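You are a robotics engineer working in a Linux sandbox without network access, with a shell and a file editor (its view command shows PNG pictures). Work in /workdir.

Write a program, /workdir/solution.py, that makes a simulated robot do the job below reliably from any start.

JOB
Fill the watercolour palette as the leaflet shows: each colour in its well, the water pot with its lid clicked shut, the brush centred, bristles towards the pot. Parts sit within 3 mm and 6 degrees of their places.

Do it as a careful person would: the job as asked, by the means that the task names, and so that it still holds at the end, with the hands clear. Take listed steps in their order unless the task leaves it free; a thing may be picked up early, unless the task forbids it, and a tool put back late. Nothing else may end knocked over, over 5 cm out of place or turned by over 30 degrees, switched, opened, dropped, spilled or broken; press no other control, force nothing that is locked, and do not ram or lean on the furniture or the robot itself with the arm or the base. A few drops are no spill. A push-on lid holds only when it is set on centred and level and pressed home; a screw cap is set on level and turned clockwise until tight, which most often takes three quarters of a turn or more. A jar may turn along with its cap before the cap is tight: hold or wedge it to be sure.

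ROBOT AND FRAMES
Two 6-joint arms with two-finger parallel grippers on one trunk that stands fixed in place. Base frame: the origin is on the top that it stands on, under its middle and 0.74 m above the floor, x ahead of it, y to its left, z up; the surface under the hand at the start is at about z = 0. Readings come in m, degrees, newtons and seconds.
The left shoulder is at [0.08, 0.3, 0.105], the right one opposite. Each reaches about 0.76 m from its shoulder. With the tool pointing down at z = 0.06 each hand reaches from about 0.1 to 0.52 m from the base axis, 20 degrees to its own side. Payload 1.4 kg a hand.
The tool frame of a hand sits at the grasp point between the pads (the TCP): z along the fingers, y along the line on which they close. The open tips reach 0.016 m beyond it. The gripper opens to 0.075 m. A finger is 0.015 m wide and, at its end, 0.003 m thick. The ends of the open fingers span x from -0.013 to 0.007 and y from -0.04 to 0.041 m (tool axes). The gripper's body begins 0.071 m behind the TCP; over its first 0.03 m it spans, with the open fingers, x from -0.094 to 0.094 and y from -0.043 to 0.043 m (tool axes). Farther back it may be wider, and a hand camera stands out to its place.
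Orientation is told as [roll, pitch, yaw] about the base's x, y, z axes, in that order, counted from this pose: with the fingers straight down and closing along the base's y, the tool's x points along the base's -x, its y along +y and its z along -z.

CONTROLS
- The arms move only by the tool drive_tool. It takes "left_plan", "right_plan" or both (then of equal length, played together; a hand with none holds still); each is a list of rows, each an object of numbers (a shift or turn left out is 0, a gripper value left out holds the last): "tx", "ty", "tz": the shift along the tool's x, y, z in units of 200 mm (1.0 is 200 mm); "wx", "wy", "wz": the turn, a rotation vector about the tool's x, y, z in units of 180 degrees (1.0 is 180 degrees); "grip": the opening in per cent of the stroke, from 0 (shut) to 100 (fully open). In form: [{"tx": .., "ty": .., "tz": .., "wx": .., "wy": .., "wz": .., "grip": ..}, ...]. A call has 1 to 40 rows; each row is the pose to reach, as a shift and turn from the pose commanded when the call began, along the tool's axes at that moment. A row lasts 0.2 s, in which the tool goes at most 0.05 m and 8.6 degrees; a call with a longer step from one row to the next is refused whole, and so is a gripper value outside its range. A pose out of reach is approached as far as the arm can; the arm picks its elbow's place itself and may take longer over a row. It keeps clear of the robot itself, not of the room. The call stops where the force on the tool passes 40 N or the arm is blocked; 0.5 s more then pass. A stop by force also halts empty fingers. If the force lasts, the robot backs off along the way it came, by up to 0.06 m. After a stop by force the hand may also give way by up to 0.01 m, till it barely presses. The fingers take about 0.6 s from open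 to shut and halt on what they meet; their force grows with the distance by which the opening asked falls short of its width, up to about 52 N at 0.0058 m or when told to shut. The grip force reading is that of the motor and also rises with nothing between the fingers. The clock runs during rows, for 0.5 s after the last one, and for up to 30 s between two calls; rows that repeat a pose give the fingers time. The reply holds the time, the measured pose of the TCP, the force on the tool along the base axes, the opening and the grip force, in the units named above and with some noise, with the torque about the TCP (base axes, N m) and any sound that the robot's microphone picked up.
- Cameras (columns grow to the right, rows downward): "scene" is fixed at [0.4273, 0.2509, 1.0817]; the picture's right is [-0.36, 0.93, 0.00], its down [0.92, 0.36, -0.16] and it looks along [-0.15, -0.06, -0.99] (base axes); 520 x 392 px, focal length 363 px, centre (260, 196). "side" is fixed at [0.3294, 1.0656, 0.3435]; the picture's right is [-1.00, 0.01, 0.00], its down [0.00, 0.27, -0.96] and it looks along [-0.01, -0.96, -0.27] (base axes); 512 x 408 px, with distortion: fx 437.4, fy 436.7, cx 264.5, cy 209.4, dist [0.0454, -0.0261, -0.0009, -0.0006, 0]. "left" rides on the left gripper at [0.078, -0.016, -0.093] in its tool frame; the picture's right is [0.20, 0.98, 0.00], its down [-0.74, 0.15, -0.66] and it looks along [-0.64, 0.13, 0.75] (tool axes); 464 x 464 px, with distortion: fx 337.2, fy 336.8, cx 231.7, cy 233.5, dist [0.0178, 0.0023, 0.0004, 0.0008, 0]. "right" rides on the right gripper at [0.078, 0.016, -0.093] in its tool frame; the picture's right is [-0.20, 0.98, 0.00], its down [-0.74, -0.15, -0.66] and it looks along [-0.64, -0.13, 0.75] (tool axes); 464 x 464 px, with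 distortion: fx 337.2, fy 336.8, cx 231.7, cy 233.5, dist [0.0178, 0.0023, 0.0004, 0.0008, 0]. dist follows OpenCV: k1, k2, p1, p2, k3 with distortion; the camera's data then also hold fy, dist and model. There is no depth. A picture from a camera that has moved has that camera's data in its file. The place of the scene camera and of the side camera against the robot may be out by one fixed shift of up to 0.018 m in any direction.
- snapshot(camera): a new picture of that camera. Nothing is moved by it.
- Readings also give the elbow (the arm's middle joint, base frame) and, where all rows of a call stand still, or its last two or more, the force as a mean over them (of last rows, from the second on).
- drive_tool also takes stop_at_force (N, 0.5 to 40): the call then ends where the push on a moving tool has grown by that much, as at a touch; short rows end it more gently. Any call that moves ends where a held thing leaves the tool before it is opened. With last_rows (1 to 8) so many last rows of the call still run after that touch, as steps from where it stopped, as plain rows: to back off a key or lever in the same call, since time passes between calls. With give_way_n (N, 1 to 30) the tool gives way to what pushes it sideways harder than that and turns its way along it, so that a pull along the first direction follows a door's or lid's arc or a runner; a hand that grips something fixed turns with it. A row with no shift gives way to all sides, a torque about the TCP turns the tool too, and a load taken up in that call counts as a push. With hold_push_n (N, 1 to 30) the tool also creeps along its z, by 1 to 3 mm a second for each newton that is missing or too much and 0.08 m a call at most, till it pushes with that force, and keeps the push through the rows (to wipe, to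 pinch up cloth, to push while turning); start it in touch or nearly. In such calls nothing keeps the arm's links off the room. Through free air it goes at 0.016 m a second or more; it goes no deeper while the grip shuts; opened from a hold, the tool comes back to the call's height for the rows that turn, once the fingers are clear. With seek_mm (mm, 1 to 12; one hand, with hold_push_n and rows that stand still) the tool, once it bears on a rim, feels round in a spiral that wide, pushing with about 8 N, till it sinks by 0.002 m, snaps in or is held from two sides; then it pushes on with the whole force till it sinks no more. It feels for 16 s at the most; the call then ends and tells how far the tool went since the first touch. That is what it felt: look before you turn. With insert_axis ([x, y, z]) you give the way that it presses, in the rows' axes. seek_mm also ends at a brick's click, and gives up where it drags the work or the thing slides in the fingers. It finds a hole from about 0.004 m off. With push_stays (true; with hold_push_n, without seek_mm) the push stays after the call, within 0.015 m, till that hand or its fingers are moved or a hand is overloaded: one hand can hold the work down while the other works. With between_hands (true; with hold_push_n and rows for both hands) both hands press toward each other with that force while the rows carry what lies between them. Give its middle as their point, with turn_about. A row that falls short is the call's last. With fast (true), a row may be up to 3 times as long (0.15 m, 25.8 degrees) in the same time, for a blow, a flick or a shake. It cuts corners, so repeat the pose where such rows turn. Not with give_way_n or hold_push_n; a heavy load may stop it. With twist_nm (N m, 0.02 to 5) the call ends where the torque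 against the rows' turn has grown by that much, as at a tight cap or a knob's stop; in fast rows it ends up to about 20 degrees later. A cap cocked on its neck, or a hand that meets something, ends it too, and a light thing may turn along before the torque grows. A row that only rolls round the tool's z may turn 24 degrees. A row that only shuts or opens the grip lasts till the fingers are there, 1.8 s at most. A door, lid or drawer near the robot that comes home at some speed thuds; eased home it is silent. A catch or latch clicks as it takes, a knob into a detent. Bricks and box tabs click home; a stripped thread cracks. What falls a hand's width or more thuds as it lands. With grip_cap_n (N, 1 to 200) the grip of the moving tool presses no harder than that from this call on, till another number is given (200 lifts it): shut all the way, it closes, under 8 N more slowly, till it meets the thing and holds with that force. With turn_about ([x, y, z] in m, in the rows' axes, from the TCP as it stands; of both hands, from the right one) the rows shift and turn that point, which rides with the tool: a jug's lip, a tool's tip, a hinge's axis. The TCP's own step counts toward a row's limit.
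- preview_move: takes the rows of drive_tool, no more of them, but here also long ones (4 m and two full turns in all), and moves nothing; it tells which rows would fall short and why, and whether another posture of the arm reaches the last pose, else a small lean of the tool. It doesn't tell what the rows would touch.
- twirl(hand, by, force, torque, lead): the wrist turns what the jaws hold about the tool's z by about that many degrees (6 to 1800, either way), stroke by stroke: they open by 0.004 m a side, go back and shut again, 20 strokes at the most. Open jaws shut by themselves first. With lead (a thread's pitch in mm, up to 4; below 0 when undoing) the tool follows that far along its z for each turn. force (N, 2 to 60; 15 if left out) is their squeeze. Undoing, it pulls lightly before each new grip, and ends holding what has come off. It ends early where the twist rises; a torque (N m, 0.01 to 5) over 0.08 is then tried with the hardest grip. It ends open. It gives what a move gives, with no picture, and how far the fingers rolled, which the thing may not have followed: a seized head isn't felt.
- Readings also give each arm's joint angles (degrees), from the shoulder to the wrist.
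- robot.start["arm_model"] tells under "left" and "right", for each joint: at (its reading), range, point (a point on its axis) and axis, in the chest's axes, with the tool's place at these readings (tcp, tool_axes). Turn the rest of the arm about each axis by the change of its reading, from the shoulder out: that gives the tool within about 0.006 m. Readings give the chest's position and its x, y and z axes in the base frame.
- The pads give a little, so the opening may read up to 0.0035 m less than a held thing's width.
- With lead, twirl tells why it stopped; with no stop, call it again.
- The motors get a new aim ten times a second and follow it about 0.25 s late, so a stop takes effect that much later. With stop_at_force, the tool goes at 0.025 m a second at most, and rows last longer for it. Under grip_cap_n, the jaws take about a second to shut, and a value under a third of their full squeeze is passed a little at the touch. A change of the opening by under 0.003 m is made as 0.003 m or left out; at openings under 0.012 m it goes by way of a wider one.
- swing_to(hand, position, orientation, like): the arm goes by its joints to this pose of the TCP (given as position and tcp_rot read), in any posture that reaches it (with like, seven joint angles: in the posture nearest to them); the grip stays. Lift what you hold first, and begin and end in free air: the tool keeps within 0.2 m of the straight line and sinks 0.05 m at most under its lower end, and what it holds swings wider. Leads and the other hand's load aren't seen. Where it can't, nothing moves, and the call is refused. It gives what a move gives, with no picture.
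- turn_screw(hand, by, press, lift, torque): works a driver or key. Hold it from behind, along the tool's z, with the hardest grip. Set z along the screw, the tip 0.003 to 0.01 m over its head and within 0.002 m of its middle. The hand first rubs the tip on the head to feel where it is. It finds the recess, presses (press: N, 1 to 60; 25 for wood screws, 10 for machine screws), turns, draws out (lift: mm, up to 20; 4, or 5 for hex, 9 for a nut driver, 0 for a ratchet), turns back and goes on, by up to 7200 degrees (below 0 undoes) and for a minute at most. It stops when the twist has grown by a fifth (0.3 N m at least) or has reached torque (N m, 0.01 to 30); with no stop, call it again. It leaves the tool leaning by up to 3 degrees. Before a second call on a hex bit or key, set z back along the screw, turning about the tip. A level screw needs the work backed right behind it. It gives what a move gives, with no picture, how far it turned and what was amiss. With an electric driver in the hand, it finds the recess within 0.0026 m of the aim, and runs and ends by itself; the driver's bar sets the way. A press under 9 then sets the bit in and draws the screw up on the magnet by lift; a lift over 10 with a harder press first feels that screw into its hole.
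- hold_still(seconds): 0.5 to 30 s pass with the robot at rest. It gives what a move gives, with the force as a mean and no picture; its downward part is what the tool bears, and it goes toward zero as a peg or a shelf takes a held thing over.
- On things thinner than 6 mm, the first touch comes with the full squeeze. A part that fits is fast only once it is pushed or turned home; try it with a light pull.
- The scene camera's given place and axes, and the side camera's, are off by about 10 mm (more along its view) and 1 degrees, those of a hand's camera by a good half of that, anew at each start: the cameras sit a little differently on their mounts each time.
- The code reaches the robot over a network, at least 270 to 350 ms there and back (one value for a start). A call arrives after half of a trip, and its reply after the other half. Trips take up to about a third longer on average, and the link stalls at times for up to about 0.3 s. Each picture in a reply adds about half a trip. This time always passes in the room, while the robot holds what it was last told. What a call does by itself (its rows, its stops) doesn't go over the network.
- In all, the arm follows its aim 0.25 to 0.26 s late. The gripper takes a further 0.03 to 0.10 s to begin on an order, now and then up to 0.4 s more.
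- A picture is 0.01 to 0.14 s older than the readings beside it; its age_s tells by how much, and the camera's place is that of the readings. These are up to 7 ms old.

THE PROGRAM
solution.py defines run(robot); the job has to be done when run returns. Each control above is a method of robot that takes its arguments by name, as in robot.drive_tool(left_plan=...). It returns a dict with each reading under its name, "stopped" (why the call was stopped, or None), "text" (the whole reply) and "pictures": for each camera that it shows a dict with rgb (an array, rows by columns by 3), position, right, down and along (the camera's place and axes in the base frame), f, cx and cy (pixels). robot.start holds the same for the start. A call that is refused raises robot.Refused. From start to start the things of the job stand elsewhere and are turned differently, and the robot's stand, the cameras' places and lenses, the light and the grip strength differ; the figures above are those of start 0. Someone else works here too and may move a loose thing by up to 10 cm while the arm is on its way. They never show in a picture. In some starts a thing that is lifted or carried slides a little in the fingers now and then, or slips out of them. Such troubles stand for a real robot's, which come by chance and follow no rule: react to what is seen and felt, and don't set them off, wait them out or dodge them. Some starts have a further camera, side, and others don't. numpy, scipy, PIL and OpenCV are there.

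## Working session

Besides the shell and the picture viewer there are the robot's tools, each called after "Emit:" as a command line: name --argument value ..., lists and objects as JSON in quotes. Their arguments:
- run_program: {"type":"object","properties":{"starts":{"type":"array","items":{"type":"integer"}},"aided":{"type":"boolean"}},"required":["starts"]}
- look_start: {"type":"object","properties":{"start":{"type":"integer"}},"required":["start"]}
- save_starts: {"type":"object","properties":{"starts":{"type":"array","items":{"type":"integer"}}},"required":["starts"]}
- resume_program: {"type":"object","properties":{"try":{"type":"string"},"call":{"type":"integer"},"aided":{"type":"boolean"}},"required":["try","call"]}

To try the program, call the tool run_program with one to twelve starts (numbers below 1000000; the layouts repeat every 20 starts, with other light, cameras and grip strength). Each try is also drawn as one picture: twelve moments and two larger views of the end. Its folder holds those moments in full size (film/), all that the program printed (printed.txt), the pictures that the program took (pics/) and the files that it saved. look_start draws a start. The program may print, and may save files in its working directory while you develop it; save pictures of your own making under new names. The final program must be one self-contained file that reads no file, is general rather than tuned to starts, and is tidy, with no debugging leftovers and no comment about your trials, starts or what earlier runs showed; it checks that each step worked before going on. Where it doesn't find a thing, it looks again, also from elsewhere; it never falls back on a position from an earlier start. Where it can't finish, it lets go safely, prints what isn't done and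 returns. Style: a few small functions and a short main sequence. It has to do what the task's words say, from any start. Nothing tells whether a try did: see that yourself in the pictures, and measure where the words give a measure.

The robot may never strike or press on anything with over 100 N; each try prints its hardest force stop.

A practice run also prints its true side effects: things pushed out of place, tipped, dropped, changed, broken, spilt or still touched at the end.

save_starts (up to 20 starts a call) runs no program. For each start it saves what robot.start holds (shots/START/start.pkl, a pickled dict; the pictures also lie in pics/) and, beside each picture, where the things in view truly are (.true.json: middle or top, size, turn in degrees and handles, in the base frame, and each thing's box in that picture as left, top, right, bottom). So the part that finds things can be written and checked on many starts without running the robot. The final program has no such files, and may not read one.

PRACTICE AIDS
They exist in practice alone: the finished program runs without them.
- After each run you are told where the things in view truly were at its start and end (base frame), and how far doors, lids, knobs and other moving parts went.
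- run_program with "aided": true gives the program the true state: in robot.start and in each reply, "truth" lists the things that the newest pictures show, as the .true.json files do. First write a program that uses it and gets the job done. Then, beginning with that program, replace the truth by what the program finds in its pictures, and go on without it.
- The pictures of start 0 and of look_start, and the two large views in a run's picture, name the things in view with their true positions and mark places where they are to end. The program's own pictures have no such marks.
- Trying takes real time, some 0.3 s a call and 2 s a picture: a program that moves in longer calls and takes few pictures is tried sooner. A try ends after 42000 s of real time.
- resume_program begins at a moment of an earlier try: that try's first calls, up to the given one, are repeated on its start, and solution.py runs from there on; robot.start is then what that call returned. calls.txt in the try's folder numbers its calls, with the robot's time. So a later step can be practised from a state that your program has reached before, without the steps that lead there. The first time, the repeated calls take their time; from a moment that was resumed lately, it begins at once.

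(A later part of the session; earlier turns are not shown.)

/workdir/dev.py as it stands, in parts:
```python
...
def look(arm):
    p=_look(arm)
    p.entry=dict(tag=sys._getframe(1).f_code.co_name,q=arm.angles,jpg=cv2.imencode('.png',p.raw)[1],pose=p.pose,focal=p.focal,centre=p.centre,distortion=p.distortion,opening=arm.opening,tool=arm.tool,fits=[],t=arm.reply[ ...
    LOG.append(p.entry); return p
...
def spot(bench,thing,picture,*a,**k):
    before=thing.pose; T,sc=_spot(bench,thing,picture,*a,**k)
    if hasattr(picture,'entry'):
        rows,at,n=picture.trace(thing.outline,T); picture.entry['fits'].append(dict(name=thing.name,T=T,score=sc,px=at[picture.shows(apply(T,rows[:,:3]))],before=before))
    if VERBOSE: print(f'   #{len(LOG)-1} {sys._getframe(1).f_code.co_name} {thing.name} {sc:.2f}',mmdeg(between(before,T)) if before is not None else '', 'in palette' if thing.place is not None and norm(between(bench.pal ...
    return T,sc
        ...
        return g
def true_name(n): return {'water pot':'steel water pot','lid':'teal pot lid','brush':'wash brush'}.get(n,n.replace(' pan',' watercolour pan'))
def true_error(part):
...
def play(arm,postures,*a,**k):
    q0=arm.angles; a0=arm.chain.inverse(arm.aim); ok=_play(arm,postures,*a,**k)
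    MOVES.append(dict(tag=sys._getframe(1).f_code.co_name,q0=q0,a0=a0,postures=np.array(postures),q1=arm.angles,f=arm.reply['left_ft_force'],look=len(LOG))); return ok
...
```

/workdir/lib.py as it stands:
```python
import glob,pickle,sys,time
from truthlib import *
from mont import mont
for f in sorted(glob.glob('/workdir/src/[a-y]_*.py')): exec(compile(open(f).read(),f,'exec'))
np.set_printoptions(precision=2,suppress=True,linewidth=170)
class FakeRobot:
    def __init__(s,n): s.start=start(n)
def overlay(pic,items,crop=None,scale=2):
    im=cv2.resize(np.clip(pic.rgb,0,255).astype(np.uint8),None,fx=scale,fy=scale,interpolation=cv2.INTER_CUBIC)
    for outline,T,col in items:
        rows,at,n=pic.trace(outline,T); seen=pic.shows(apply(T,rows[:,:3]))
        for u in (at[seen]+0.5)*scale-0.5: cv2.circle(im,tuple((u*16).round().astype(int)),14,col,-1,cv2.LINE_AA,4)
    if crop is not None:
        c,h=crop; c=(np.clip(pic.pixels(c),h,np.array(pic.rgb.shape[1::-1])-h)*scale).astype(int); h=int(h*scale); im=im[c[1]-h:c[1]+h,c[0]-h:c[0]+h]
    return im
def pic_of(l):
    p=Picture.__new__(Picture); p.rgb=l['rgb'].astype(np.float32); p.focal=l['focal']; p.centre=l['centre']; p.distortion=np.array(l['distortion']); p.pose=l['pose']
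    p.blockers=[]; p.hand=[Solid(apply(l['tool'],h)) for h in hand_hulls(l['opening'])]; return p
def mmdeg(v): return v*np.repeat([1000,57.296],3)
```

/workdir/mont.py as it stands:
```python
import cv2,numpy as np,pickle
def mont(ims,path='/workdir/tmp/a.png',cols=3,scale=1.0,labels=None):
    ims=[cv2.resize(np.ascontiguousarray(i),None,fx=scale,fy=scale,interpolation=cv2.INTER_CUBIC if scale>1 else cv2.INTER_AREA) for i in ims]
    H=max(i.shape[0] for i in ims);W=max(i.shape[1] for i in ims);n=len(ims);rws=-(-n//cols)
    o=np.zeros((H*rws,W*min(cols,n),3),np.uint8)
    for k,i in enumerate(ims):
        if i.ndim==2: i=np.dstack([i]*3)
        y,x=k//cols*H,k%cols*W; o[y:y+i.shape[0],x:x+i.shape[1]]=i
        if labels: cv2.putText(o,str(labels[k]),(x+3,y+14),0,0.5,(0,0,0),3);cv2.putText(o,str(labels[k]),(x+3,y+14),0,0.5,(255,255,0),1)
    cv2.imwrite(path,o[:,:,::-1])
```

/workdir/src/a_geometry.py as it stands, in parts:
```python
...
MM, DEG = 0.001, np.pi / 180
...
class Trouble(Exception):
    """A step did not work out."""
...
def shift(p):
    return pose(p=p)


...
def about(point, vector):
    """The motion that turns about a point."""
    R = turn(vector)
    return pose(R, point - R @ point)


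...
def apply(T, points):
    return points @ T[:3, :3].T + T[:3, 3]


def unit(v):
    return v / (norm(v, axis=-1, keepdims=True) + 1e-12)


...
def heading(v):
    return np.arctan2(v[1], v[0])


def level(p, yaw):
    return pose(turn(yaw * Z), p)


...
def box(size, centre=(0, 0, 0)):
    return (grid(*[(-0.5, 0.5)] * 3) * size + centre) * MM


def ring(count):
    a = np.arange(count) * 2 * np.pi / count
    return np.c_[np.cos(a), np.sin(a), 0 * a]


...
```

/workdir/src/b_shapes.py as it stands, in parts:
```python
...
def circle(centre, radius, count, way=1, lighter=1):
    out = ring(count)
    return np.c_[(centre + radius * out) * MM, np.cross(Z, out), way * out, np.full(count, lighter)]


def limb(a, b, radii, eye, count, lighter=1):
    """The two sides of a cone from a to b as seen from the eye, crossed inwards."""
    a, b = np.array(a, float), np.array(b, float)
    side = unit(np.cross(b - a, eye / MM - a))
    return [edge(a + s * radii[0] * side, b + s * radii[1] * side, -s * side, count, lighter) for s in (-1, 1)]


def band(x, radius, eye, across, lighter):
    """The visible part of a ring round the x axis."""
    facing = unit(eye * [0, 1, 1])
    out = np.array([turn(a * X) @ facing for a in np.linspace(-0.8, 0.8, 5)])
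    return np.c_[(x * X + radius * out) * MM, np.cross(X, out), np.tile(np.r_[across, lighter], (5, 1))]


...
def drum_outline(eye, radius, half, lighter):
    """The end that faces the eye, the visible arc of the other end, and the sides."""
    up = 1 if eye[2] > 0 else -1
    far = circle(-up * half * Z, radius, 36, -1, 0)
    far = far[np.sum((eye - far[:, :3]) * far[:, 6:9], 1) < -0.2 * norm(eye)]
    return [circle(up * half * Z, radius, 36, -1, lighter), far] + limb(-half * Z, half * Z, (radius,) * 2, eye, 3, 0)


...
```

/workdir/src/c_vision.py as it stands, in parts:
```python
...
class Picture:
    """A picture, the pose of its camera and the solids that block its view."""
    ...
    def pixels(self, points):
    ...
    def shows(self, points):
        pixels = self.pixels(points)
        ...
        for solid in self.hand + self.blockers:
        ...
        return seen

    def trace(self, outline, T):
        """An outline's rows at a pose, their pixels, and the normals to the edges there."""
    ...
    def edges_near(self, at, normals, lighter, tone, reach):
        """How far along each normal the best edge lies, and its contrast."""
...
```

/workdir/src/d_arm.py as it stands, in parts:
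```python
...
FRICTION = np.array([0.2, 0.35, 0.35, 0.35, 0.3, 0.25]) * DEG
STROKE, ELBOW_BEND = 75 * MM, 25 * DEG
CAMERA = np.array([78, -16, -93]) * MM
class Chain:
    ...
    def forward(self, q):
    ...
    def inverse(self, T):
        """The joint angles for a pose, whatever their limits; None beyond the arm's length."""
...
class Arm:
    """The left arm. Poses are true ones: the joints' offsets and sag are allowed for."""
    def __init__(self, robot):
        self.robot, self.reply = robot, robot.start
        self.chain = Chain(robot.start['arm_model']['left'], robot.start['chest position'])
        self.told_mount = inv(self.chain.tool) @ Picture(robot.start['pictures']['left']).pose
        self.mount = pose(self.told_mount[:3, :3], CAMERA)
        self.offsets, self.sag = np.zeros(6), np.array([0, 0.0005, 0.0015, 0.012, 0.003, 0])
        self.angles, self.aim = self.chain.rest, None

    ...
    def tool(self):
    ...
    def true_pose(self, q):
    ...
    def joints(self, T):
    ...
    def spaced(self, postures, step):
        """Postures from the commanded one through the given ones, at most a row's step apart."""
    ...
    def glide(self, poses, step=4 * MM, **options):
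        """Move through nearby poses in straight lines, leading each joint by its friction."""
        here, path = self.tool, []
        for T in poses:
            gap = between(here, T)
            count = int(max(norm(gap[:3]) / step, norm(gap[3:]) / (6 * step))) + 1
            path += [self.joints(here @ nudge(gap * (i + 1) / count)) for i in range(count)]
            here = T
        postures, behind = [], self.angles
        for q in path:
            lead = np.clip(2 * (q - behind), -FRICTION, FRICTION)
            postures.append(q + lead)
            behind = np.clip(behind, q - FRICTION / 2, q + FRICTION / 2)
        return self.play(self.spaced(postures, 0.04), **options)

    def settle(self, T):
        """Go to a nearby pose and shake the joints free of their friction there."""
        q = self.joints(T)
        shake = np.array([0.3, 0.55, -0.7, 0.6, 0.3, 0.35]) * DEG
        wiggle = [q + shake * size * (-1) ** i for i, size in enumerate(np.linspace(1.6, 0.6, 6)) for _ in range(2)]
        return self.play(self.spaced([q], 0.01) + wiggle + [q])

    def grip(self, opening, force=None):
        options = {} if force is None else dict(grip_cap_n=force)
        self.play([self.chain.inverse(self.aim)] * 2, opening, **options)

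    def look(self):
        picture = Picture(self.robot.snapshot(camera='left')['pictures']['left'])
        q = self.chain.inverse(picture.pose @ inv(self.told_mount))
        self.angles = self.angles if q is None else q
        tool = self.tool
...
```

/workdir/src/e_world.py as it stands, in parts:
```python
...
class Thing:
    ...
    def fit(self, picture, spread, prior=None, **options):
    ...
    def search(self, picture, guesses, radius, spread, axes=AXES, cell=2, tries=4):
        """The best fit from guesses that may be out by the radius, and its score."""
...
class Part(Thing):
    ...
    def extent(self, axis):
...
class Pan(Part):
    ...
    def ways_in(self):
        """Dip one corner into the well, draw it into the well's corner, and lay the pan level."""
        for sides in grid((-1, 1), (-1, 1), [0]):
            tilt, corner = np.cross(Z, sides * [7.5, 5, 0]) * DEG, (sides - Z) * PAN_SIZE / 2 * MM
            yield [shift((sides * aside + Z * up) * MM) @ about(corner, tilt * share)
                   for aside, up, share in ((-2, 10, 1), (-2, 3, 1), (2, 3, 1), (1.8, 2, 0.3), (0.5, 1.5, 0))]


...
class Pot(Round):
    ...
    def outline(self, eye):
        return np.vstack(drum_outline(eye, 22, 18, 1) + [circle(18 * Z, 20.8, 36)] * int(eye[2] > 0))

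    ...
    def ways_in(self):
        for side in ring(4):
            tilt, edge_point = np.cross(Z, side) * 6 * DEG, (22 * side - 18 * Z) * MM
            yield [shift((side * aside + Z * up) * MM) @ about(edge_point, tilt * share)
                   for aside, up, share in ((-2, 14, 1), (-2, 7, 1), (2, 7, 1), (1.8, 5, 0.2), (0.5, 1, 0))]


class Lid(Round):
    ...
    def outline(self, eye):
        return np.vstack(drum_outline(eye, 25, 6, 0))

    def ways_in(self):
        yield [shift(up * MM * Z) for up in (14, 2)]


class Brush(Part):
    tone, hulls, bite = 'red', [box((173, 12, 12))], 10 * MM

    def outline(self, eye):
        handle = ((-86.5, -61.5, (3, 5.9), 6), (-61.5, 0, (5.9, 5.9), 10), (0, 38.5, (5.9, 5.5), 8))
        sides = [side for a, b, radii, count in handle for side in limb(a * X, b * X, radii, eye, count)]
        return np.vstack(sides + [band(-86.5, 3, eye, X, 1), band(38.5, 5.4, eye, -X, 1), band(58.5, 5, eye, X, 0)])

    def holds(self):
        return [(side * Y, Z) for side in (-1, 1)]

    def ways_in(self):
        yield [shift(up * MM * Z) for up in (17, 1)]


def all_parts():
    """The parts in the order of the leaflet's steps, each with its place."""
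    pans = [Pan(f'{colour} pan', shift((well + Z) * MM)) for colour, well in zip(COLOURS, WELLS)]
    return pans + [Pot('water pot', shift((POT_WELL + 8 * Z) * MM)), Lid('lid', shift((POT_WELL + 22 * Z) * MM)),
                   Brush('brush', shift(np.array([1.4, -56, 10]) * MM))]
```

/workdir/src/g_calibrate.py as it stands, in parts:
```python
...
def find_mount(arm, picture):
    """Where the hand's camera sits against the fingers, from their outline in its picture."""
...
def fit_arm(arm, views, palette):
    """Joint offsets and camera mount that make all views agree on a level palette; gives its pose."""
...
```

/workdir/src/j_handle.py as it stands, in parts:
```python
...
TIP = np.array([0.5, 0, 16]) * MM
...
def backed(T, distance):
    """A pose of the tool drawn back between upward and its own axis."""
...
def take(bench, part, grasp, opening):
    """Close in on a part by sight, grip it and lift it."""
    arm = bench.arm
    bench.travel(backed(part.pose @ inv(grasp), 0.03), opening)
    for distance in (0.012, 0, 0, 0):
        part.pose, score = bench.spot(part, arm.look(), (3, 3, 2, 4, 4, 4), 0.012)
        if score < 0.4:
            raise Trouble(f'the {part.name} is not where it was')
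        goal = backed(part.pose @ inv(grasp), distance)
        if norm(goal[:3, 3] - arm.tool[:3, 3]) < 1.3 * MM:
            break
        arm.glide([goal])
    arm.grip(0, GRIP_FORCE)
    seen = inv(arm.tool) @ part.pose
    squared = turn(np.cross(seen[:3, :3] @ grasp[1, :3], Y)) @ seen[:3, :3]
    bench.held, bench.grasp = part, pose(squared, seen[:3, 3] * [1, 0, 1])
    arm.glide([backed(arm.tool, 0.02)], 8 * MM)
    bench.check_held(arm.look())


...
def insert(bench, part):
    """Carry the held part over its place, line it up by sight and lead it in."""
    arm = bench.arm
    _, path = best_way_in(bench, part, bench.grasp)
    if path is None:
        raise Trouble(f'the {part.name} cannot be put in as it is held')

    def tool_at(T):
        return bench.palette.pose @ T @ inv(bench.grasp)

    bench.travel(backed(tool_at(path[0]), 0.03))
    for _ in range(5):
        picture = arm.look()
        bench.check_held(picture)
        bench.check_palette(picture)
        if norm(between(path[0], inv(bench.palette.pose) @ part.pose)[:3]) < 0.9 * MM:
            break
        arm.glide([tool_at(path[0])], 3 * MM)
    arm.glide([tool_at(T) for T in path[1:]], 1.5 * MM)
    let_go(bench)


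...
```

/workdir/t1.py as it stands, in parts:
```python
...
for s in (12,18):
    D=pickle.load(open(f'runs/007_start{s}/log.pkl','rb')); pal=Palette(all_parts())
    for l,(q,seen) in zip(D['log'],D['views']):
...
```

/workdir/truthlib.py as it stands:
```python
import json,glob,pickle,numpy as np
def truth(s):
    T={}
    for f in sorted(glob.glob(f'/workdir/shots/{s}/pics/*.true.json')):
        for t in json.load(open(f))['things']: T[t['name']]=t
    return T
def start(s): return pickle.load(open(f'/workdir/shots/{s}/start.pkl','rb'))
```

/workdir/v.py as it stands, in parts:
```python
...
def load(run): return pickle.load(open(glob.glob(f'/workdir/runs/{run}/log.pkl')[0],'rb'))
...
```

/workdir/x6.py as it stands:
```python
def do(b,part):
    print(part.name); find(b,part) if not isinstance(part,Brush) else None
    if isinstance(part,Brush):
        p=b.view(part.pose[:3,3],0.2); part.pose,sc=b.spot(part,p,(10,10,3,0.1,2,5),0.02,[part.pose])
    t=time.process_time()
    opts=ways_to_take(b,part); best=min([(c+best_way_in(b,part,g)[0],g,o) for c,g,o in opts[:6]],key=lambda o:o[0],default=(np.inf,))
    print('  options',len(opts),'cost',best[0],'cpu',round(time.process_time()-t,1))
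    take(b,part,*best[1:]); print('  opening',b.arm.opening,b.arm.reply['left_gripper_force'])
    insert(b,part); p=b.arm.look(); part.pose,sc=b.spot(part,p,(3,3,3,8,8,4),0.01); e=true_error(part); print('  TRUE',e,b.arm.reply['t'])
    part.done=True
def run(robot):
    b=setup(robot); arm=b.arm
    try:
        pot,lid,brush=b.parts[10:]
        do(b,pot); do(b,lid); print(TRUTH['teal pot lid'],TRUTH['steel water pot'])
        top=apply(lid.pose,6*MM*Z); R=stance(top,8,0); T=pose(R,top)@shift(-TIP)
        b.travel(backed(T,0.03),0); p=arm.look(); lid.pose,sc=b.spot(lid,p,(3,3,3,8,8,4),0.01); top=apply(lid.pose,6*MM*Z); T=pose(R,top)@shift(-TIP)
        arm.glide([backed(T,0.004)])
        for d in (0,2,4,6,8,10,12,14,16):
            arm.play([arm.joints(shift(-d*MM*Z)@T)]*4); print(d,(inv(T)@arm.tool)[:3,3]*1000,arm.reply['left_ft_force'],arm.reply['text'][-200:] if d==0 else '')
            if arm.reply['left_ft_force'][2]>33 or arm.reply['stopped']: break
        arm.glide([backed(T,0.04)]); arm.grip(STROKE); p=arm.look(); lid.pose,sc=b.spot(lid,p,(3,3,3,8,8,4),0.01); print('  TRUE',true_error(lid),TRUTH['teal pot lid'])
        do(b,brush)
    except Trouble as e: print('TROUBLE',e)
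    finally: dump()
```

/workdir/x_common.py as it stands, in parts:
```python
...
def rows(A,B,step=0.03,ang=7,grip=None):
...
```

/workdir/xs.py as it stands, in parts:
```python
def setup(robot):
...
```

View /workdir/tmp/a.png

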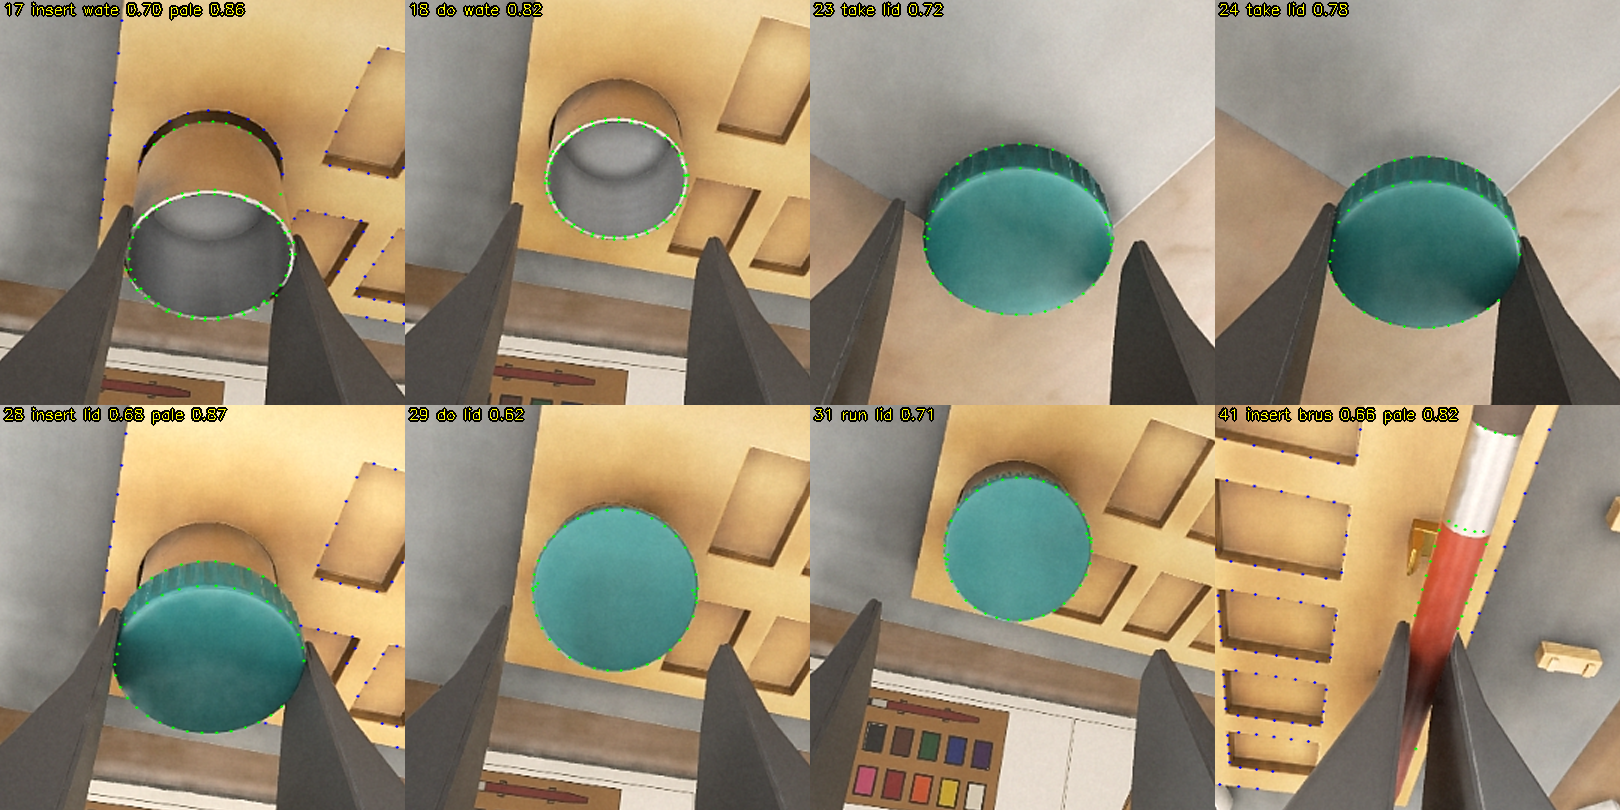

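```bash
cd /workdir; cat >> lib.py <<'E'
from v import load
def pic(l):
    d=dict(l); d['rgb']=cv2.GaussianBlur(cv2.imdecode(l['jpg'],1).astype(np.float32),(0,0),0.7); return pic_of(d)
PARTS={p.name:p for p in all_parts()}
E
cat > t7.py <<'E'
from lib import *
for run in ('008_start12','009_start12'):
    L=load(run); L=L['looks'] if isinstance(L,dict) else L; last=None
    for i,l in enumerate(L):
        if l['tag'] not in('insert','take') or not l['fits']: continue
        f=l['fits'][0]; part=PARTS[f['name']]; p=pic(l)
        T,sc=part.fit(p,(10,10,10,10,10,10),f['T']); G=inv(l['tool'])@T; G0=inv(l['tool'])@f['T']
        held=l['opening']<part.extent(G[1,:3])+0.001
        if (l['tag']=='take' and norm(G[:3,3]-TIP)<0.008) or (l['tag']=='insert' and last!=f['name']) or (f['name'] in ('lid','brush','water pot') and held): print(i,f['name'],'held' if held else 'free',round(sc,2),G[:3,3]*1000,G0[:3,3]*1000,'up',np.degrees(G[:2,2]))
        if l['tag']=='insert': last=f['name']
E
python3 t7.py
```

```text
10 white pan free 0.81 [-1.65  1.36 14.34] [-1.67  1.36 14.38] up [-19.01  -0.17]
11 white pan free 0.86 [-0.83  1.28 15.29] [-0.83  1.28 15.28] up [-19.08  -0.36]
12 white pan held 0.92 [-1.1   0.39 18.  ] [-0.76  0.23 17.52] up [-18.95   0.56]
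13 white pan held 0.76 [-1.13  0.57 17.78] [-1.07  0.3  17.7 ] up [-17.85  -1.15]
22 yellow pan free 0.76 [-0.68  1.   13.74] [-0.65  0.99 13.7 ] up [ 0.32 -1.37]
23 yellow pan free 0.73 [ 0.11  1.61 11.31] [ 0.01  1.68 11.45] up [ 0.11 -0.67]
24 yellow pan held 0.78 [ 0.11  0.28 16.85] [ 0.2   0.25 16.74] up [1.93 1.07]
25 yellow pan held 0.83 [-0.28  0.25 17.56] [-0.24  0.24 17.51] up [1.72 0.61]
34 orange pan free 0.7 [-1.5   0.23 14.65] [-1.47  0.21 14.61] up [ 0.25 -0.64]
35 orange pan free 0.73 [ 0.12  0.72 15.13] [ 0.11  0.72 15.14] up [0.04 0.41]
36 orange pan held 0.8 [ 0.31  0.32 14.44] [ 0.38  0.31 14.35] up [0.29 0.92]
43 pink pan free 0.79 [ 3.91  0.96 20.6 ] [ 3.92  0.96 20.58] up [-19.56  -0.25]
44 pink pan free 0.79 [ 1.49 -1.34 15.83] [ 1.45 -1.33 15.88] up [-19.5    0.53]
45 pink pan held 0.79 [ 0.66  0.48 16.86] [ 0.64  0.41 16.87] up [-19.45  -0.61]
46 pink pan held 0.65 [ 1.74  0.55 19.01] [ 1.73  0.34 18.19] up [-22.23  -0.33]
55 purple pan free 0.77 [-2.1   1.32 15.04] [-2.05  1.29 14.97] up [ 0.66 -1.38]
56 purple pan free 0.71 [-2.04  1.07 14.99] [-1.94  0.99 14.87] up [ 0.51 -1.17]
57 purple pan held 0.66 [ 1.14  0.24 15.08] [ 0.9   0.35 15.36] up [0.1  2.28]
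58 purple pan held 0.77 [ 0.72  0.29 16.15] [ 0.69  0.33 16.19] up [-1.18  2.05]
64 blue pan free 0.81 [-0.07 -0.01 13.86] [-0.06 -0.02 13.85] up [-0.04 -0.01]
65 blue pan held 0.82 [-0.33  0.32 12.47] [-0.29  0.32 12.41] up [0.4 0.8]
71 brown pan free 0.69 [-0.33  0.73 15.42] [-0.32  0.72 15.41] up [-9.72 -0.29]
72 brown pan held 0.71 [ 0.58  0.51 14.29] [ 0.7   0.43 14.1 ] up [-10.   -0.1]
76 black pan free 0.68 [ 0.43 -0.75 13.67] [ 0.54 -0.78 13.56] up [0.86 0.2 ]
77 black pan free 0.68 [ 2.89 -0.21 13.08] [ 2.72 -0.18 13.27] up [-0.43  0.27]
78 black pan held 0.78 [-1.85  0.54 16.83] [-1.69  0.46 16.6 ] up [ 0.8  -0.18]
79 black pan held 0.82 [-1.45  0.48 16.17] [-1.46  0.47 16.18] up [ 0.69 -0.08]
10 water pot free 0.61 [-1.67  0.28 16.3 ] [-1.57  0.21 16.19] up [-0.09  0.09]
11 water pot free 0.67 [ 0.37  1.58 21.07] [ 0.34  1.62 21.12] up [-0.35 -0.08]
12 water pot held 0.64 [ 0.35  0.47 19.74] [ 0.44  0.35 19.58] up [ 0.44 -0.25]
13 water pot held 0.73 [ 0.22  0.67 20.31] [ 0.27  0.64 20.23] up [ 0.15 -0.71]
14 water pot held 0.72 [ 0.19  0.73 20.35] [ 0.2   0.67 20.31] up [ 0.24 -0.71]
15 water pot held 0.68 [ 0.21  0.67 20.29] [ 0.23  0.67 20.27] up [ 0.29 -0.6 ]
16 water pot held 0.7 [ 0.21  0.7  20.33] [ 0.18  0.67 20.35] up [ 0.26 -0.69]
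17 water pot held 0.7 [ 0.21  0.71 20.33] [ 0.16  0.69 20.39] up [ 0.22 -0.77]
21 lid free 0.75 [-1.1   2.46 23.16] [-1.3   2.55 23.44] up [ 0.43 -0.98]
22 lid free 0.72 [-2.42  1.39 10.74] [-2.49  1.45 10.8 ] up [ 0.44 -0.16]
23 lid free 0.72 [-0.15  0.3  13.63] [-0.15  0.32 13.66] up [ 0.1  -0.04]
24 lid held 0.79 [-1.63  0.82  9.96] [-1.56  0.82  9.84] up [ 0.7  -0.64]
25 lid held 0.62 [-2.14  0.74 10.57] [-1.95  0.76 10.36] up [ 1.29 -1.29]
26 lid held 0.69 [-1.95  0.83 10.4 ] [-1.94  0.82 10.37] up [ 1.12 -1.39]
27 lid held 0.72 [-2.18  0.89 10.71] [-1.95  0.84 10.4 ] up [ 1.45 -1.33]
28 lid held 0.7 [-2.01  0.86 10.49] [-1.89  0.79 10.32] up [ 1.25 -1.24]
35 brush free 0.6 [0.27 0.04 9.82] [ 0.1   0.11 10.24] up [-0.39  0.55]
36 brush free 0.63 [ 1.09  1.94 13.48] [ 1.23  1.86 13.12] up [ 0.08 -1.62]
37 brush held 0.64 [1.02 0.01 3.89] [0.65 1.54 9.78] up [ 0.57 -0.44]
38 brush held 0.63 [1.1  0.   3.81] [0.94 1.57 9.77] up [ 0.41 -0.64]
39 brush held 0.64 [-0.26  0.88  7.6 ] [ 0.76  1.63 10.44] up [-0.67 -0.12]
40 brush held 0.69 [-0.17  1.64 10.14] [ 0.66  1.7  10.59] up [-3.76  0.15]
41 brush held 0.69 [-0.07  1.95 11.73] [ 0.65  1.75 10.7 ] up [-5.58  0.49]
```

```bash
cd /workdir; python3 - <<'E'
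from v import *
L=load('009_start12')['looks']; ims=[]
for i,c in ((37,(170,20,330,260)),(41,(170,20,330,260)),(24,(150,130,330,290)),(28,(150,130,330,290))):
    l=L[i]; k=4; im=cv2.resize(cv2.imdecode(l['jpg'],1),None,fx=k,fy=k,interpolation=cv2.INTER_CUBIC)
    for u in (l['fits'][0]['px']+0.5)*k-0.5: cv2.circle(im,tuple(u.round().astype(int)),1,(0,255,0) if i>30 else (255,0,0),-1)
    ims.append(im[c[1]*k:c[3]*k,c[0]*k:c[2]*k])
mont([np.hstack([ims[0][:,100:540],ims[1][:,150:590],cv2.resize(np.vstack(ims[2:]),(540,960))])],cols=1)
E
```

```text
(no output)
```

View /workdir/tmp/a.png

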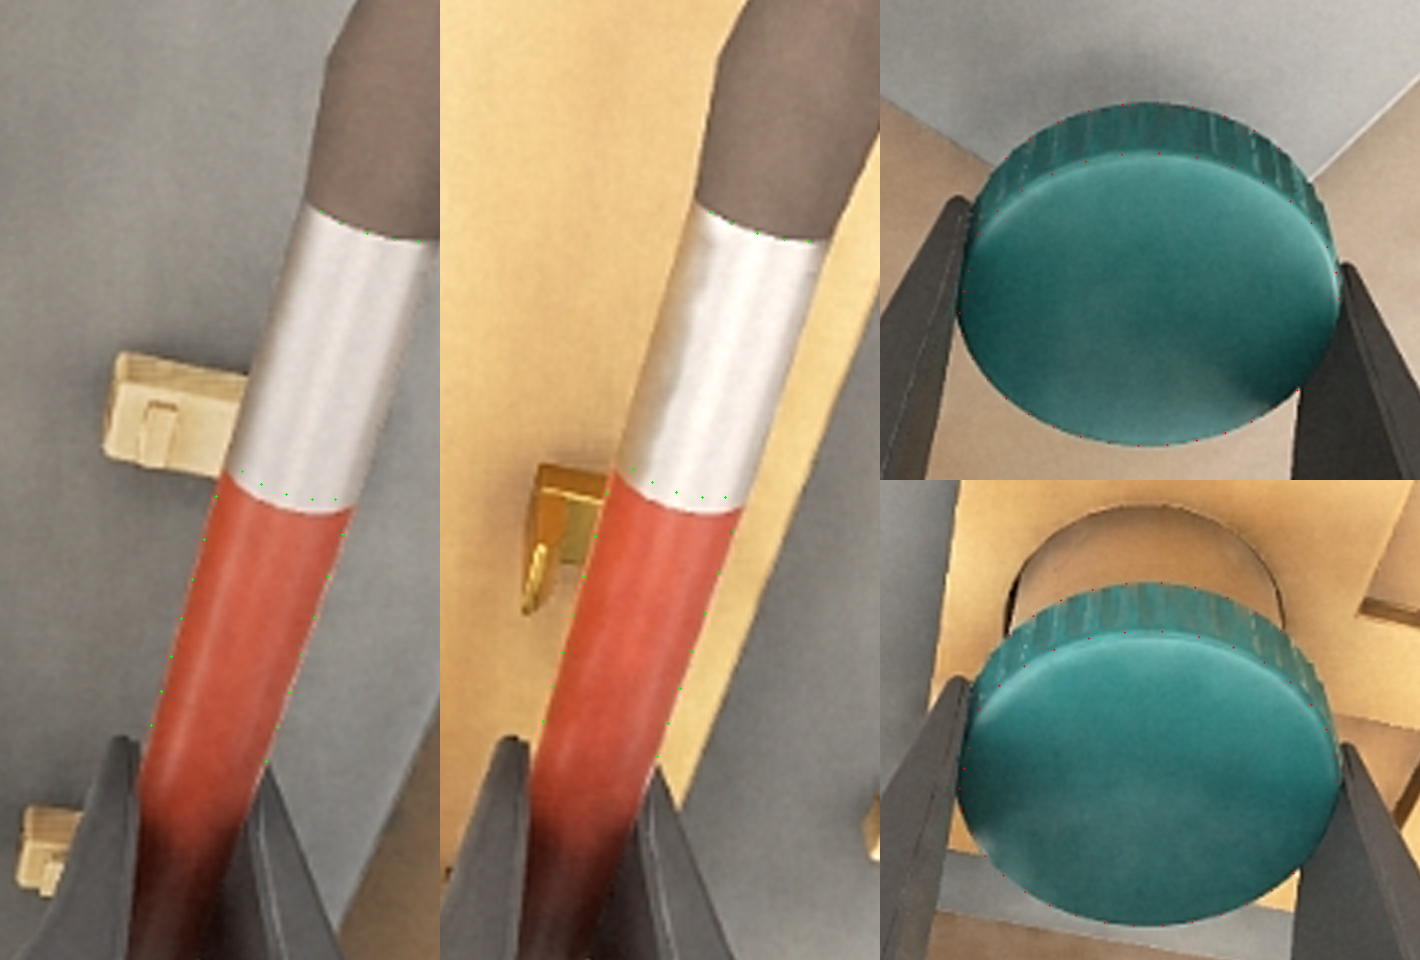

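```bash
cd /workdir; cat > t8.py <<'E'
from lib import *
def recal(s):
    D=pickle.load(open(f'runs/007_start{s}/log.pkl','rb'))
    arm=Arm(FakeRobot(s)); arm.mount,sc=find_mount(arm,Picture(start(s)['pictures']['left']))
    pal,err=fit_arm(arm,D['views'],D['pal']); P=[]
    for l in D['log']:
        l['tool']=arm.true_pose(l['q']); l['pose']=l['tool']@arm.mount; P.append((l['tag'],pic_of(l)))
    return arm,pal,P
def brush(eye,d):
    tail,r0,r1,r2,r3,f0,rf,rb=d
    handle=((tail,-61.5,(r0,r1),6),(-61.5,0,(r1,r2),10),(0,f0,(r2,r3),8))
    sides=[side for a,b,radii,count in handle for side in limb(a*X,b*X,radii,eye,count)]
    return np.vstack(sides+[band(tail,r0,eye,X,1)[1:4],band(f0,rf,eye,-X,1),band(58.5,rb,eye,X,0)])
def lid(eye,d):
    zf,zn,zb,rn,rb=d; c=ring(36)@unit(eye*[1,1,0]); c=ring(36)@EYE0
    return np.vstack([circle(zf*Z,25,36,-1,0)[c<0.1],circle(zn*Z,rn,36,-1,0)[c>0.3],circle(zb*Z,rb,36,-1,0)[c>0.3]])
def pot(eye,d):
    ro,ri,zb,rb=d; c=ring(36)@EYE0
    return np.vstack([circle(18*Z,ro,36,-1,1),circle(18*Z,ri,36),circle(zb*Z,rb,36,-1,0)[c>0.5]])
tag=sys.argv[1]; f_out,d0,sp,nm,part={'brush':(brush,[-86.5,3,5.6,5.6,5.4,38,5.4,5],[1,1,1,1,1,1,.1,.1],'wash brush',PARTS['brush']),'lid':(lid,[5,5.5,-6,25,25],[1,1,1,.5,.5],'teal pot lid',PARTS['lid']),'pot':(pot,[22,20.8,-18,22],[.5,.5,1,.1],'steel water pot',PARTS['water pot'])}[tag]
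obs=[];X0=[];zs=[]
for s in (12,18):
    arm,pal,P=recal(s); t=truth(s)[nm]; ok=[]
    if t['tilt']>0 and tag!='brush': continue
    for tg,p in P:
        if tg!=tag: continue
        T0=level(t['centre'],t['yaw']*DEG); T,sc=part.search(p,[shift(dz*Z)@T0 for dz in(0,0.004)],0.02,(10,10,2,.1,.1,3 if tag=='brush' else .1)); ok.append((p,T))
    for p,T in ok: obs.append((p,len(X0),T))
    X0.append(np.r_[np.mean([T[:3,3] for p,T in ok],0),heading(ok[0][1][:,0])]); zs.append(t['centre'][2])
L=load('009_start12')['looks']; idx={'brush':range(32,37),'lid':range(19,24),'pot':range(7,12)}[tag]
for i in idx: obs.append((pic(L[i]),len(X0),L[i]['fits'][0]['T']))
T=obs[-1][2]; X0.append(np.r_[T[:3,3],heading(T[:,0])]); zs.append(zs[0])
d=np.array(d0,float); Xs=np.array(X0); E=np.array([T[:3,3]-Xs[i,:3] for p,i,T in obs]); Tof=lambda x,e:level(x[:3]+e,x[3])
eyes=[unit(apply(inv(Tof(Xs[i],0)),p.eye)*[1,1,0]) for p,i,T in obs]
for reach in (4,3,3,2,2,2):
    tg=[]
    for (p,i,_),e,EYE0 in zip(obs,E,eyes):
        T=Tof(Xs[i],e); rows,at,n=p.trace(lambda e:f_out(e,d),T); off,c=p.edges_near(at,n,rows[:,9],part.tone,reach); tg.append((at+off[:,None]*n,n,np.sqrt(c/(c+3)*(c>1.5))*p.shows(apply(T,rows[:,:3])),apply(inv(T),p.eye)))
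    k=len(d)
    def f(z):
        global EYE0
        dd=z[:k]; XX=z[k:k+Xs.size].reshape(-1,4); EE=z[k+Xs.size:].reshape(-1,3); out=[(dd-d0)/sp,EE.ravel()/0.0005,(XX[:,3]-np.array(X0)[:,3])*10]
        for (p,i,_),e,(tt,n,w,eye),EYE0 in zip(obs,EE,tg,eyes): out.append(((p.pixels(apply(Tof(XX[i],e),f_out(eye,dd)[:,:3]))-tt)*n).sum(1)*w/0.5)
        return np.concatenate(out)
    z=np.r_[d,Xs.ravel(),E.ravel()]; r=least_squares(f,z,loss='soft_l1',x_scale=np.r_[np.ones(k),np.full(len(z)-k,1e-3)],max_nfev=6); z=r.x; d=z[:k]; Xs=z[k:k+Xs.size].reshape(-1,4); E=z[k+Xs.size:].reshape(-1,3)
print(tag,d,np.median(abs(r.fun))*0.5,'dz',(Xs[:,2]-zs)*1000,E.std(0)*1000)
E
for k in brush lid pot; do python3 t8.py $k; done
```

```text
brush [-86.95   3.01   5.47   5.44   5.4   38.3    5.33   5.01] 0.11842272958170591 dz [0.44 0.06 0.83] [0.67 0.43 0.33]
lid [ 5.65  4.82 -5.98 24.88 25.43] 0.19519776632665442 dz [3.1  3.74] [0.56 0.38 0.64]
pot [ 22.21  21.1  -17.45  22.  ] 0.19283491007679499 dz [0.73 1.49 2.26] [0.48 0.41 0.39]
```

```bash
cd /workdir; python3 - <<'E'
s=open('src/e_world.py').read()
s=s.replace("((-2, 10, 1), (-2, 3, 1), (2, 3, 1), (1.8, 2, 0.3), (0.5, 1.5, 0))","((-2.6, 11, 1), (-2.6, 2.5, 1), (5, 2.5, 1), (5, 1, 0.2), (1, 0.5, 0))")
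s=s.replace("((-2, 14, 1), (-2, 7, 1), (2, 7, 1), (1.8, 5, 0.2), (0.5, 1, 0))","((-2.5, 15, 1), (-2.5, 6.5, 1), (5, 6.5, 1), (5, 3, 0.2), (1, 0, 0))")
s=s.replace("drum_outline(eye, 22, 18, 1) + [circle(18 * Z, 20.8, 36)]","drum_outline(eye, 22.1, 17.9, 1) + [circle(17.9 * Z, 21.1, 36)]")
s=s.replace("drum_outline(eye, 25, 6, 0)","drum_outline(eye, 25.1, 5.6, 0)")
s=s.replace("""        yield [shift(up * MM * Z) for up in (14, 2)]""","""        for side in ring(4):
            tilt, edge_point = np.cross(Z, side) * 7 * DEG, (23 * side - 6 * Z) * MM
            yield [shift((side * aside + Z * up) * MM) @ about(edge_point, tilt * share)
                   for aside, up, share in ((3, 15, 1), (3, 6, 1), (-5, 6, 1), (-5, 3, 0), (-0.5, 0, 0))]""")
s=s.replace("((-86.5, -61.5, (3, 5.9), 6), (-61.5, 0, (5.9, 5.9), 10), (0, 38.5, (5.9, 5.5), 8))","((-86.7, -61.5, (3, 5.45), 6), (-61.5, 38.3, (5.45, 5.45), 18))")
s=s.replace("band(-86.5, 3, eye, X, 1), band(38.5, 5.4,","band(-86.7, 3, eye, X, 1), band(38.3, 5.3,")
s=s.replace("[box((173, 12, 12))], 10 * MM","[box((173, 11, 11))], 10 * MM").replace("[1.4, -56, 10]","[1.4, -56, 10.5]").replace("for up in (17, 1)]","for up in (17, 0)]")
open('src/e_world.py','w').write(s)
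s=open('src/d_arm.py').read()
a=s.index("    def settle"); b=s.index("    def grip")
s=s[:a]+'''    def settle(self, T):
        """Go to a nearby pose and shake the joints free of their friction there."""
        q = self.joints(T)
        way = self.spaced([q + self.droop], 6 * MM)
        shakes = [way[-1] + SHAKE * size * (-1) ** i for i, size in enumerate(np.linspace(1.6, 0.6, 6)) for _ in range(2)]
        self.play(way + shakes + way[-1:])
        self.droop = np.clip(self.droop + 0.3 * (q - self.angles), -FRICTION, FRICTION)

    def lean_on(self, T, point, force):
        """Aim the joints beyond a pose, just so that their springs push a point down with about that force."""
        q = self.joints(T)
        levers = [(apply(self.chain.forward(q + 1e-4 * e) - self.chain.forward(q), point))[2] / 1e-4 for e in np.eye(6)]
        self.play(self.spaced([q - force * np.array(levers) / STIFFNESS], 3 * MM) + [q - force * np.array(levers) / STIFFNESS] * 3)

'''+s[b:]
s=s.replace("STROKE, ELBOW_BEND = 75 * MM, 25 * DEG","SHAKE = np.array([0.3, 0.55, -0.7, 0.6, 0.3, 0.35]) * DEG\nSTIFFNESS = np.array([110, 110, 110, 30, 30, 30])\nSTROKE, ELBOW_BEND = 75 * MM, 32 * DEG")
s=s.replace("self.angles, self.aim = self.chain.rest, None","self.angles, self.aim, self.droop = self.chain.rest, None, np.zeros(6)")
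s=s.replace("postures.append(q + lead)","postures.append(q + lead + self.droop)")
open('src/d_arm.py','w').write(s)
s=open('src/j_handle.py').read()
s=s.replace("""    for distance in (0.012, 0, 0, 0):
        part.pose, score = bench.spot(part, arm.look(), (3, 3, 2, 4, 4, 4), 0.012)
        if score < 0.4:
            raise Trouble(f'the {part.name} is not where it was')
        goal = backed(part.pose @ inv(grasp), distance)
        if norm(goal[:3, 3] - arm.tool[:3, 3]) < 1.3 * MM:
            break
        arm.glide([goal])
""","""    for distance in (0.008, 0, 0, None):
        part.pose, score = bench.spot(part, arm.look(), (3, 3, 2, 4, 4, 4), 0.012)
        if score < 0.4:
            raise Trouble(f'the {part.name} is not where it was')
        goal = part.pose @ inv(grasp)
        if distance is None or norm(goal[:3, 3] - arm.tool[:3, 3]) < 1.5 * MM:
            break
        arm.settle(backed(goal, distance))
""")
s=s.replace("for _ in range(5):","for _ in range(3):").replace("< 0.9 * MM:","< 1.3 * MM:").replace("arm.glide([tool_at(path[0])], 3 * MM)","arm.settle(tool_at(path[0]))")
open('src/j_handle.py','w').write(s)
s=open('x6.py').read()
a=s.index("        for d in (0,2"); b=s.index("        arm.glide([backed(T,0.04)])")
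s=s[:a]+"""        for d in (0,4,8,12,16,20,24,28,32):
            arm.lean_on(T,TIP,d); print(d,(inv(T)@arm.tool@shift(TIP))[:3,3]*1000-TIP*1000,arm.reply['left_ft_force'],np.degrees(arm.chain.inverse(arm.aim)-arm.angles),[k for k in arm.reply if k not in K0],[l for l in arm.reply['text'].split('\\n') if not l.startswith(('left','right','chest','t:'))])
            if arm.reply['left_ft_force'][2]>30 or arm.reply['stopped']: break
        arm.lean_on(T,TIP,0)
"""+s[b:]
s=s.replace("b=setup(robot); arm=b.arm","b=setup(robot); arm=b.arm; K0=set(arm.reply)").replace("(10,10,3,0.1,2,5)","(10,10,1.5,0.1,1,5)")
open('x6.py','w').write(s)
E
./build.sh dev.py xs.py x6.py
```

```text
(no output)
```

Emit:
run_program --starts '[12]' --aided true

```text
start 12: the program ran to its end; ended at 209 s after 98 calls; force stops 0; side effects: none; picture: runs/010_start12/film.png
truly, at the start (base frame, m): beech palette middle [0.375, 0.163, 0.028], turned -135.0 degrees; white watercolour pan middle [0.134, -0.07, 0.012], turned 65.0 degrees; yellow watercolour pan middle [0.54, 0.312, 0.016], turned -73.0 degrees; orange watercolour pan middle [0.166, -0.011, 0.016], turned -135.0 degrees; red watercolour pan middle [0.66, 0.289, 0.016], turned 108.0 degrees; pink watercolour pan middle [0.531, 0.516, 0.007], turned 160.0 degrees; purple watercolour pan middle [0.155, 0.135, 0.016], turned -91.0 degrees; blue watercolour pan middle [0.343, 0.417, 0.007], turned -178.0 degrees; green watercolour pan middle [0.113, 0.091, 0.016], turned -65.0 degrees; brown watercolour pan middle [0.552, 0.368, 0.016], turned -135.0 degrees; black watercolour pan middle [0.507, 0.254, 0.016], turned -30.0 degrees; steel water pot middle [0.327, -0.04, 0.027], turned -131.0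 degrees; wash brush middle [0.288, 0.247, 0.022], turned -135.0 degrees; teal pot lid middle [0.225, -0.117, 0.015], turned 163.0 degrees; watercolour board middle [0.361, 0.177, 0.009], turned -135.0 degrees; watercolour palette leaflet middle [0.552, -0.019, 0.133], turned -133.0 degrees
truly, at the end (base frame, m): beech palette middle [0.375, 0.163, 0.028], turned -135.0 degrees; white watercolour pan middle [0.134, -0.07, 0.012], turned 65.0 degrees; yellow watercolour pan middle [0.54, 0.312, 0.016], turned -73.0 degrees; orange watercolour pan middle [0.166, -0.011, 0.016], turned -135.0 degrees; red watercolour pan middle [0.66, 0.289, 0.016], turned 108.0 degrees; pink watercolour pan middle [0.531, 0.516, 0.007], turned 160.0 degrees; purple watercolour pan middle [0.155, 0.135, 0.016], turned -92.0 degrees; blue watercolour pan middle [0.343, 0.417, 0.007], turned -178.0 degrees; green watercolour pan middle [0.113, 0.091, 0.016], turned -65.0 degrees; brown watercolour pan middle [0.552, 0.368, 0.016], turned -135.0 degrees; black watercolour pan middle [0.507, 0.254, 0.016], turned -30.0 degrees; steel water pot middle [0.323, 0.084, 0.037], turned -125.0 degrees; wash brush middle [0.335, 0.202, 0.04], turned -135.0 degrees; teal pot lid middle [0.323, 0.084, 0.052], turned -100.0 degrees; watercolour board middle [0.361, 0.177, 0.009], turned -135.0 degrees; watercolour palette leaflet middle [0.552, -0.019, 0.133], turned -133.0 degrees
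ilt': 0, 'foot_top_z': [0.047, 0.059]} {'name': 'steel water pot', 'centre': [0.324, 0.083, 0.037], 'size': [0.044, 0.044, 0.036], 'yaw': -125.0, 'tilt': 0, 'foot_top_z': [0.019, 0.055]}
   #26 run lid 0.70 [ 0.3 -0.4 -0.4  0.4 -0.5 -5. ] in palette [0.4 1.1 1.2]
0 [ 0.2 -0.  -1.6] [-0.5, 0.2, 0.1] [-0.   0.2  0.1 -0.2 -0.   0.1] ['left_mean force', 'right_mean force'] []
4 [1.5 0.5 0.9] [0.1, -0.8, 2.4] [ 0.   0.5  0.5 -0.2  0.   0.1] ['left_mean force', 'right_mean force'] []
8 [ 2.2 -0.   1.4] [-0.8, 0.3, 5.0] [-0.   1.2  0.8 -0.1  0.   0. ] ['left_mean force', 'right_mean force'] []
12 [2.4 0.  2.2] [-0.9, 0.8, 6.8] [-0.   1.8  1.3 -0.1  0.1  0.1] ['left_mean force', 'right_mean force'] []
16 [3.  0.1 2.7] [1.6, -0.6, 10.2] [-0.   2.4  1.7 -0.   0.1  0. ] ['left_mean force', 'right_mean force'] []
20 [ 3.3 -0.1  3.2] [0.9, -0.4, 12.7] [-0.1  3.   2.3 -0.1  0.1  0. ] ['left_mean force', 'right_mean force'] []
   SOUND ['heard: snap']
24 [ 3.2 -0.   4.1] [0.0, -0.5, 14.7] [-0.1  3.7  2.6  0.2  0.2 -0. ] ['left_mean force', 'right_mean force', 'heard'] ['heard: snap']
28 [3.5 0.5 4.4] [0.2, -1.0, 18.2] [0.  4.3 3.1 0.2 0.3 0.1] ['left_mean force', 'right_mean force'] []
32 [3.9 0.2 4.7] [-0.1, -1.3, 21.3] [-0.1  4.7  3.8 -0.1  0.2  0.1] ['left_mean force', 'right_mean force'] []
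   #27 run lid 0.67 [-1.2 -0.7 -0.5 -0.7  1.1  0.2] in palette [-0.3 -0.1  0.7]
  TRUE (array([ 0.4, -0.9,  1. ]), 0, 35.0) {'name': 'teal pot lid', 'centre': [0.323, 0.084, 0.052], 'size': [0.05, 0.05, 0.012], 'yaw': -100.0, 'tilt': 0, 'foot_top_z': [0.046, 0.058]}
brush
   #28 do brush 0.89 [-1.1 -2.7  0.8  0.1  0.1  0.2]  
  options 76 cost 0.8466370053067684 cpu 0.4
   #29 take brush 0.89 [ 0.7  0.4 -0.4 -0.2 -0.   0. ]  
   #30 take brush 0.85 [ 0.9 -0.1  0.1 -0.2  0.1 -0.1]  
   #31 take brush 0.79 [-0.   0.   0.  -0.2 -0.  -0. ]  
   #32 check_held brush 0.90 [ 0.2 -0.4  0.6 -0.   1.4 -0.4]  
  opening 0.01 22.4
   #33 check_held brush 0.89 [ 0.  -0.1 -0.1 -0.  -0.2  0.1]  
   #33 check_palette palette 0.86 [ 1.7  0.2 -1.2 -0.2  0.4 -0.3]  
   #34 check_held brush 0.82 [-0.1  0.  -0.4  0.  -0.   0. ] in palette [-2.2  0.9 17. ]
   #34 check_palette palette 0.81 [-1.  -0.5  0.1  0.1  0.1  0.2]  
   #35 check_held brush 0.84 [ 0.  -0.  -0.1  0.  -0.1  0. ] in palette [-0.5 -0.2 17.1]
   #35 check_palette palette 0.83 [ 0.   0.1  0.1 -0.1  0.  -0. ]  
   #36 do brush 0.82 [-1.1  0.4  0.3 -0.4  0.1  0.1] in palette [0.1 0.  1.1]
  TRUE (array([-0.7,  0.1,  0.5]), 9, 0.0) 208.1
```

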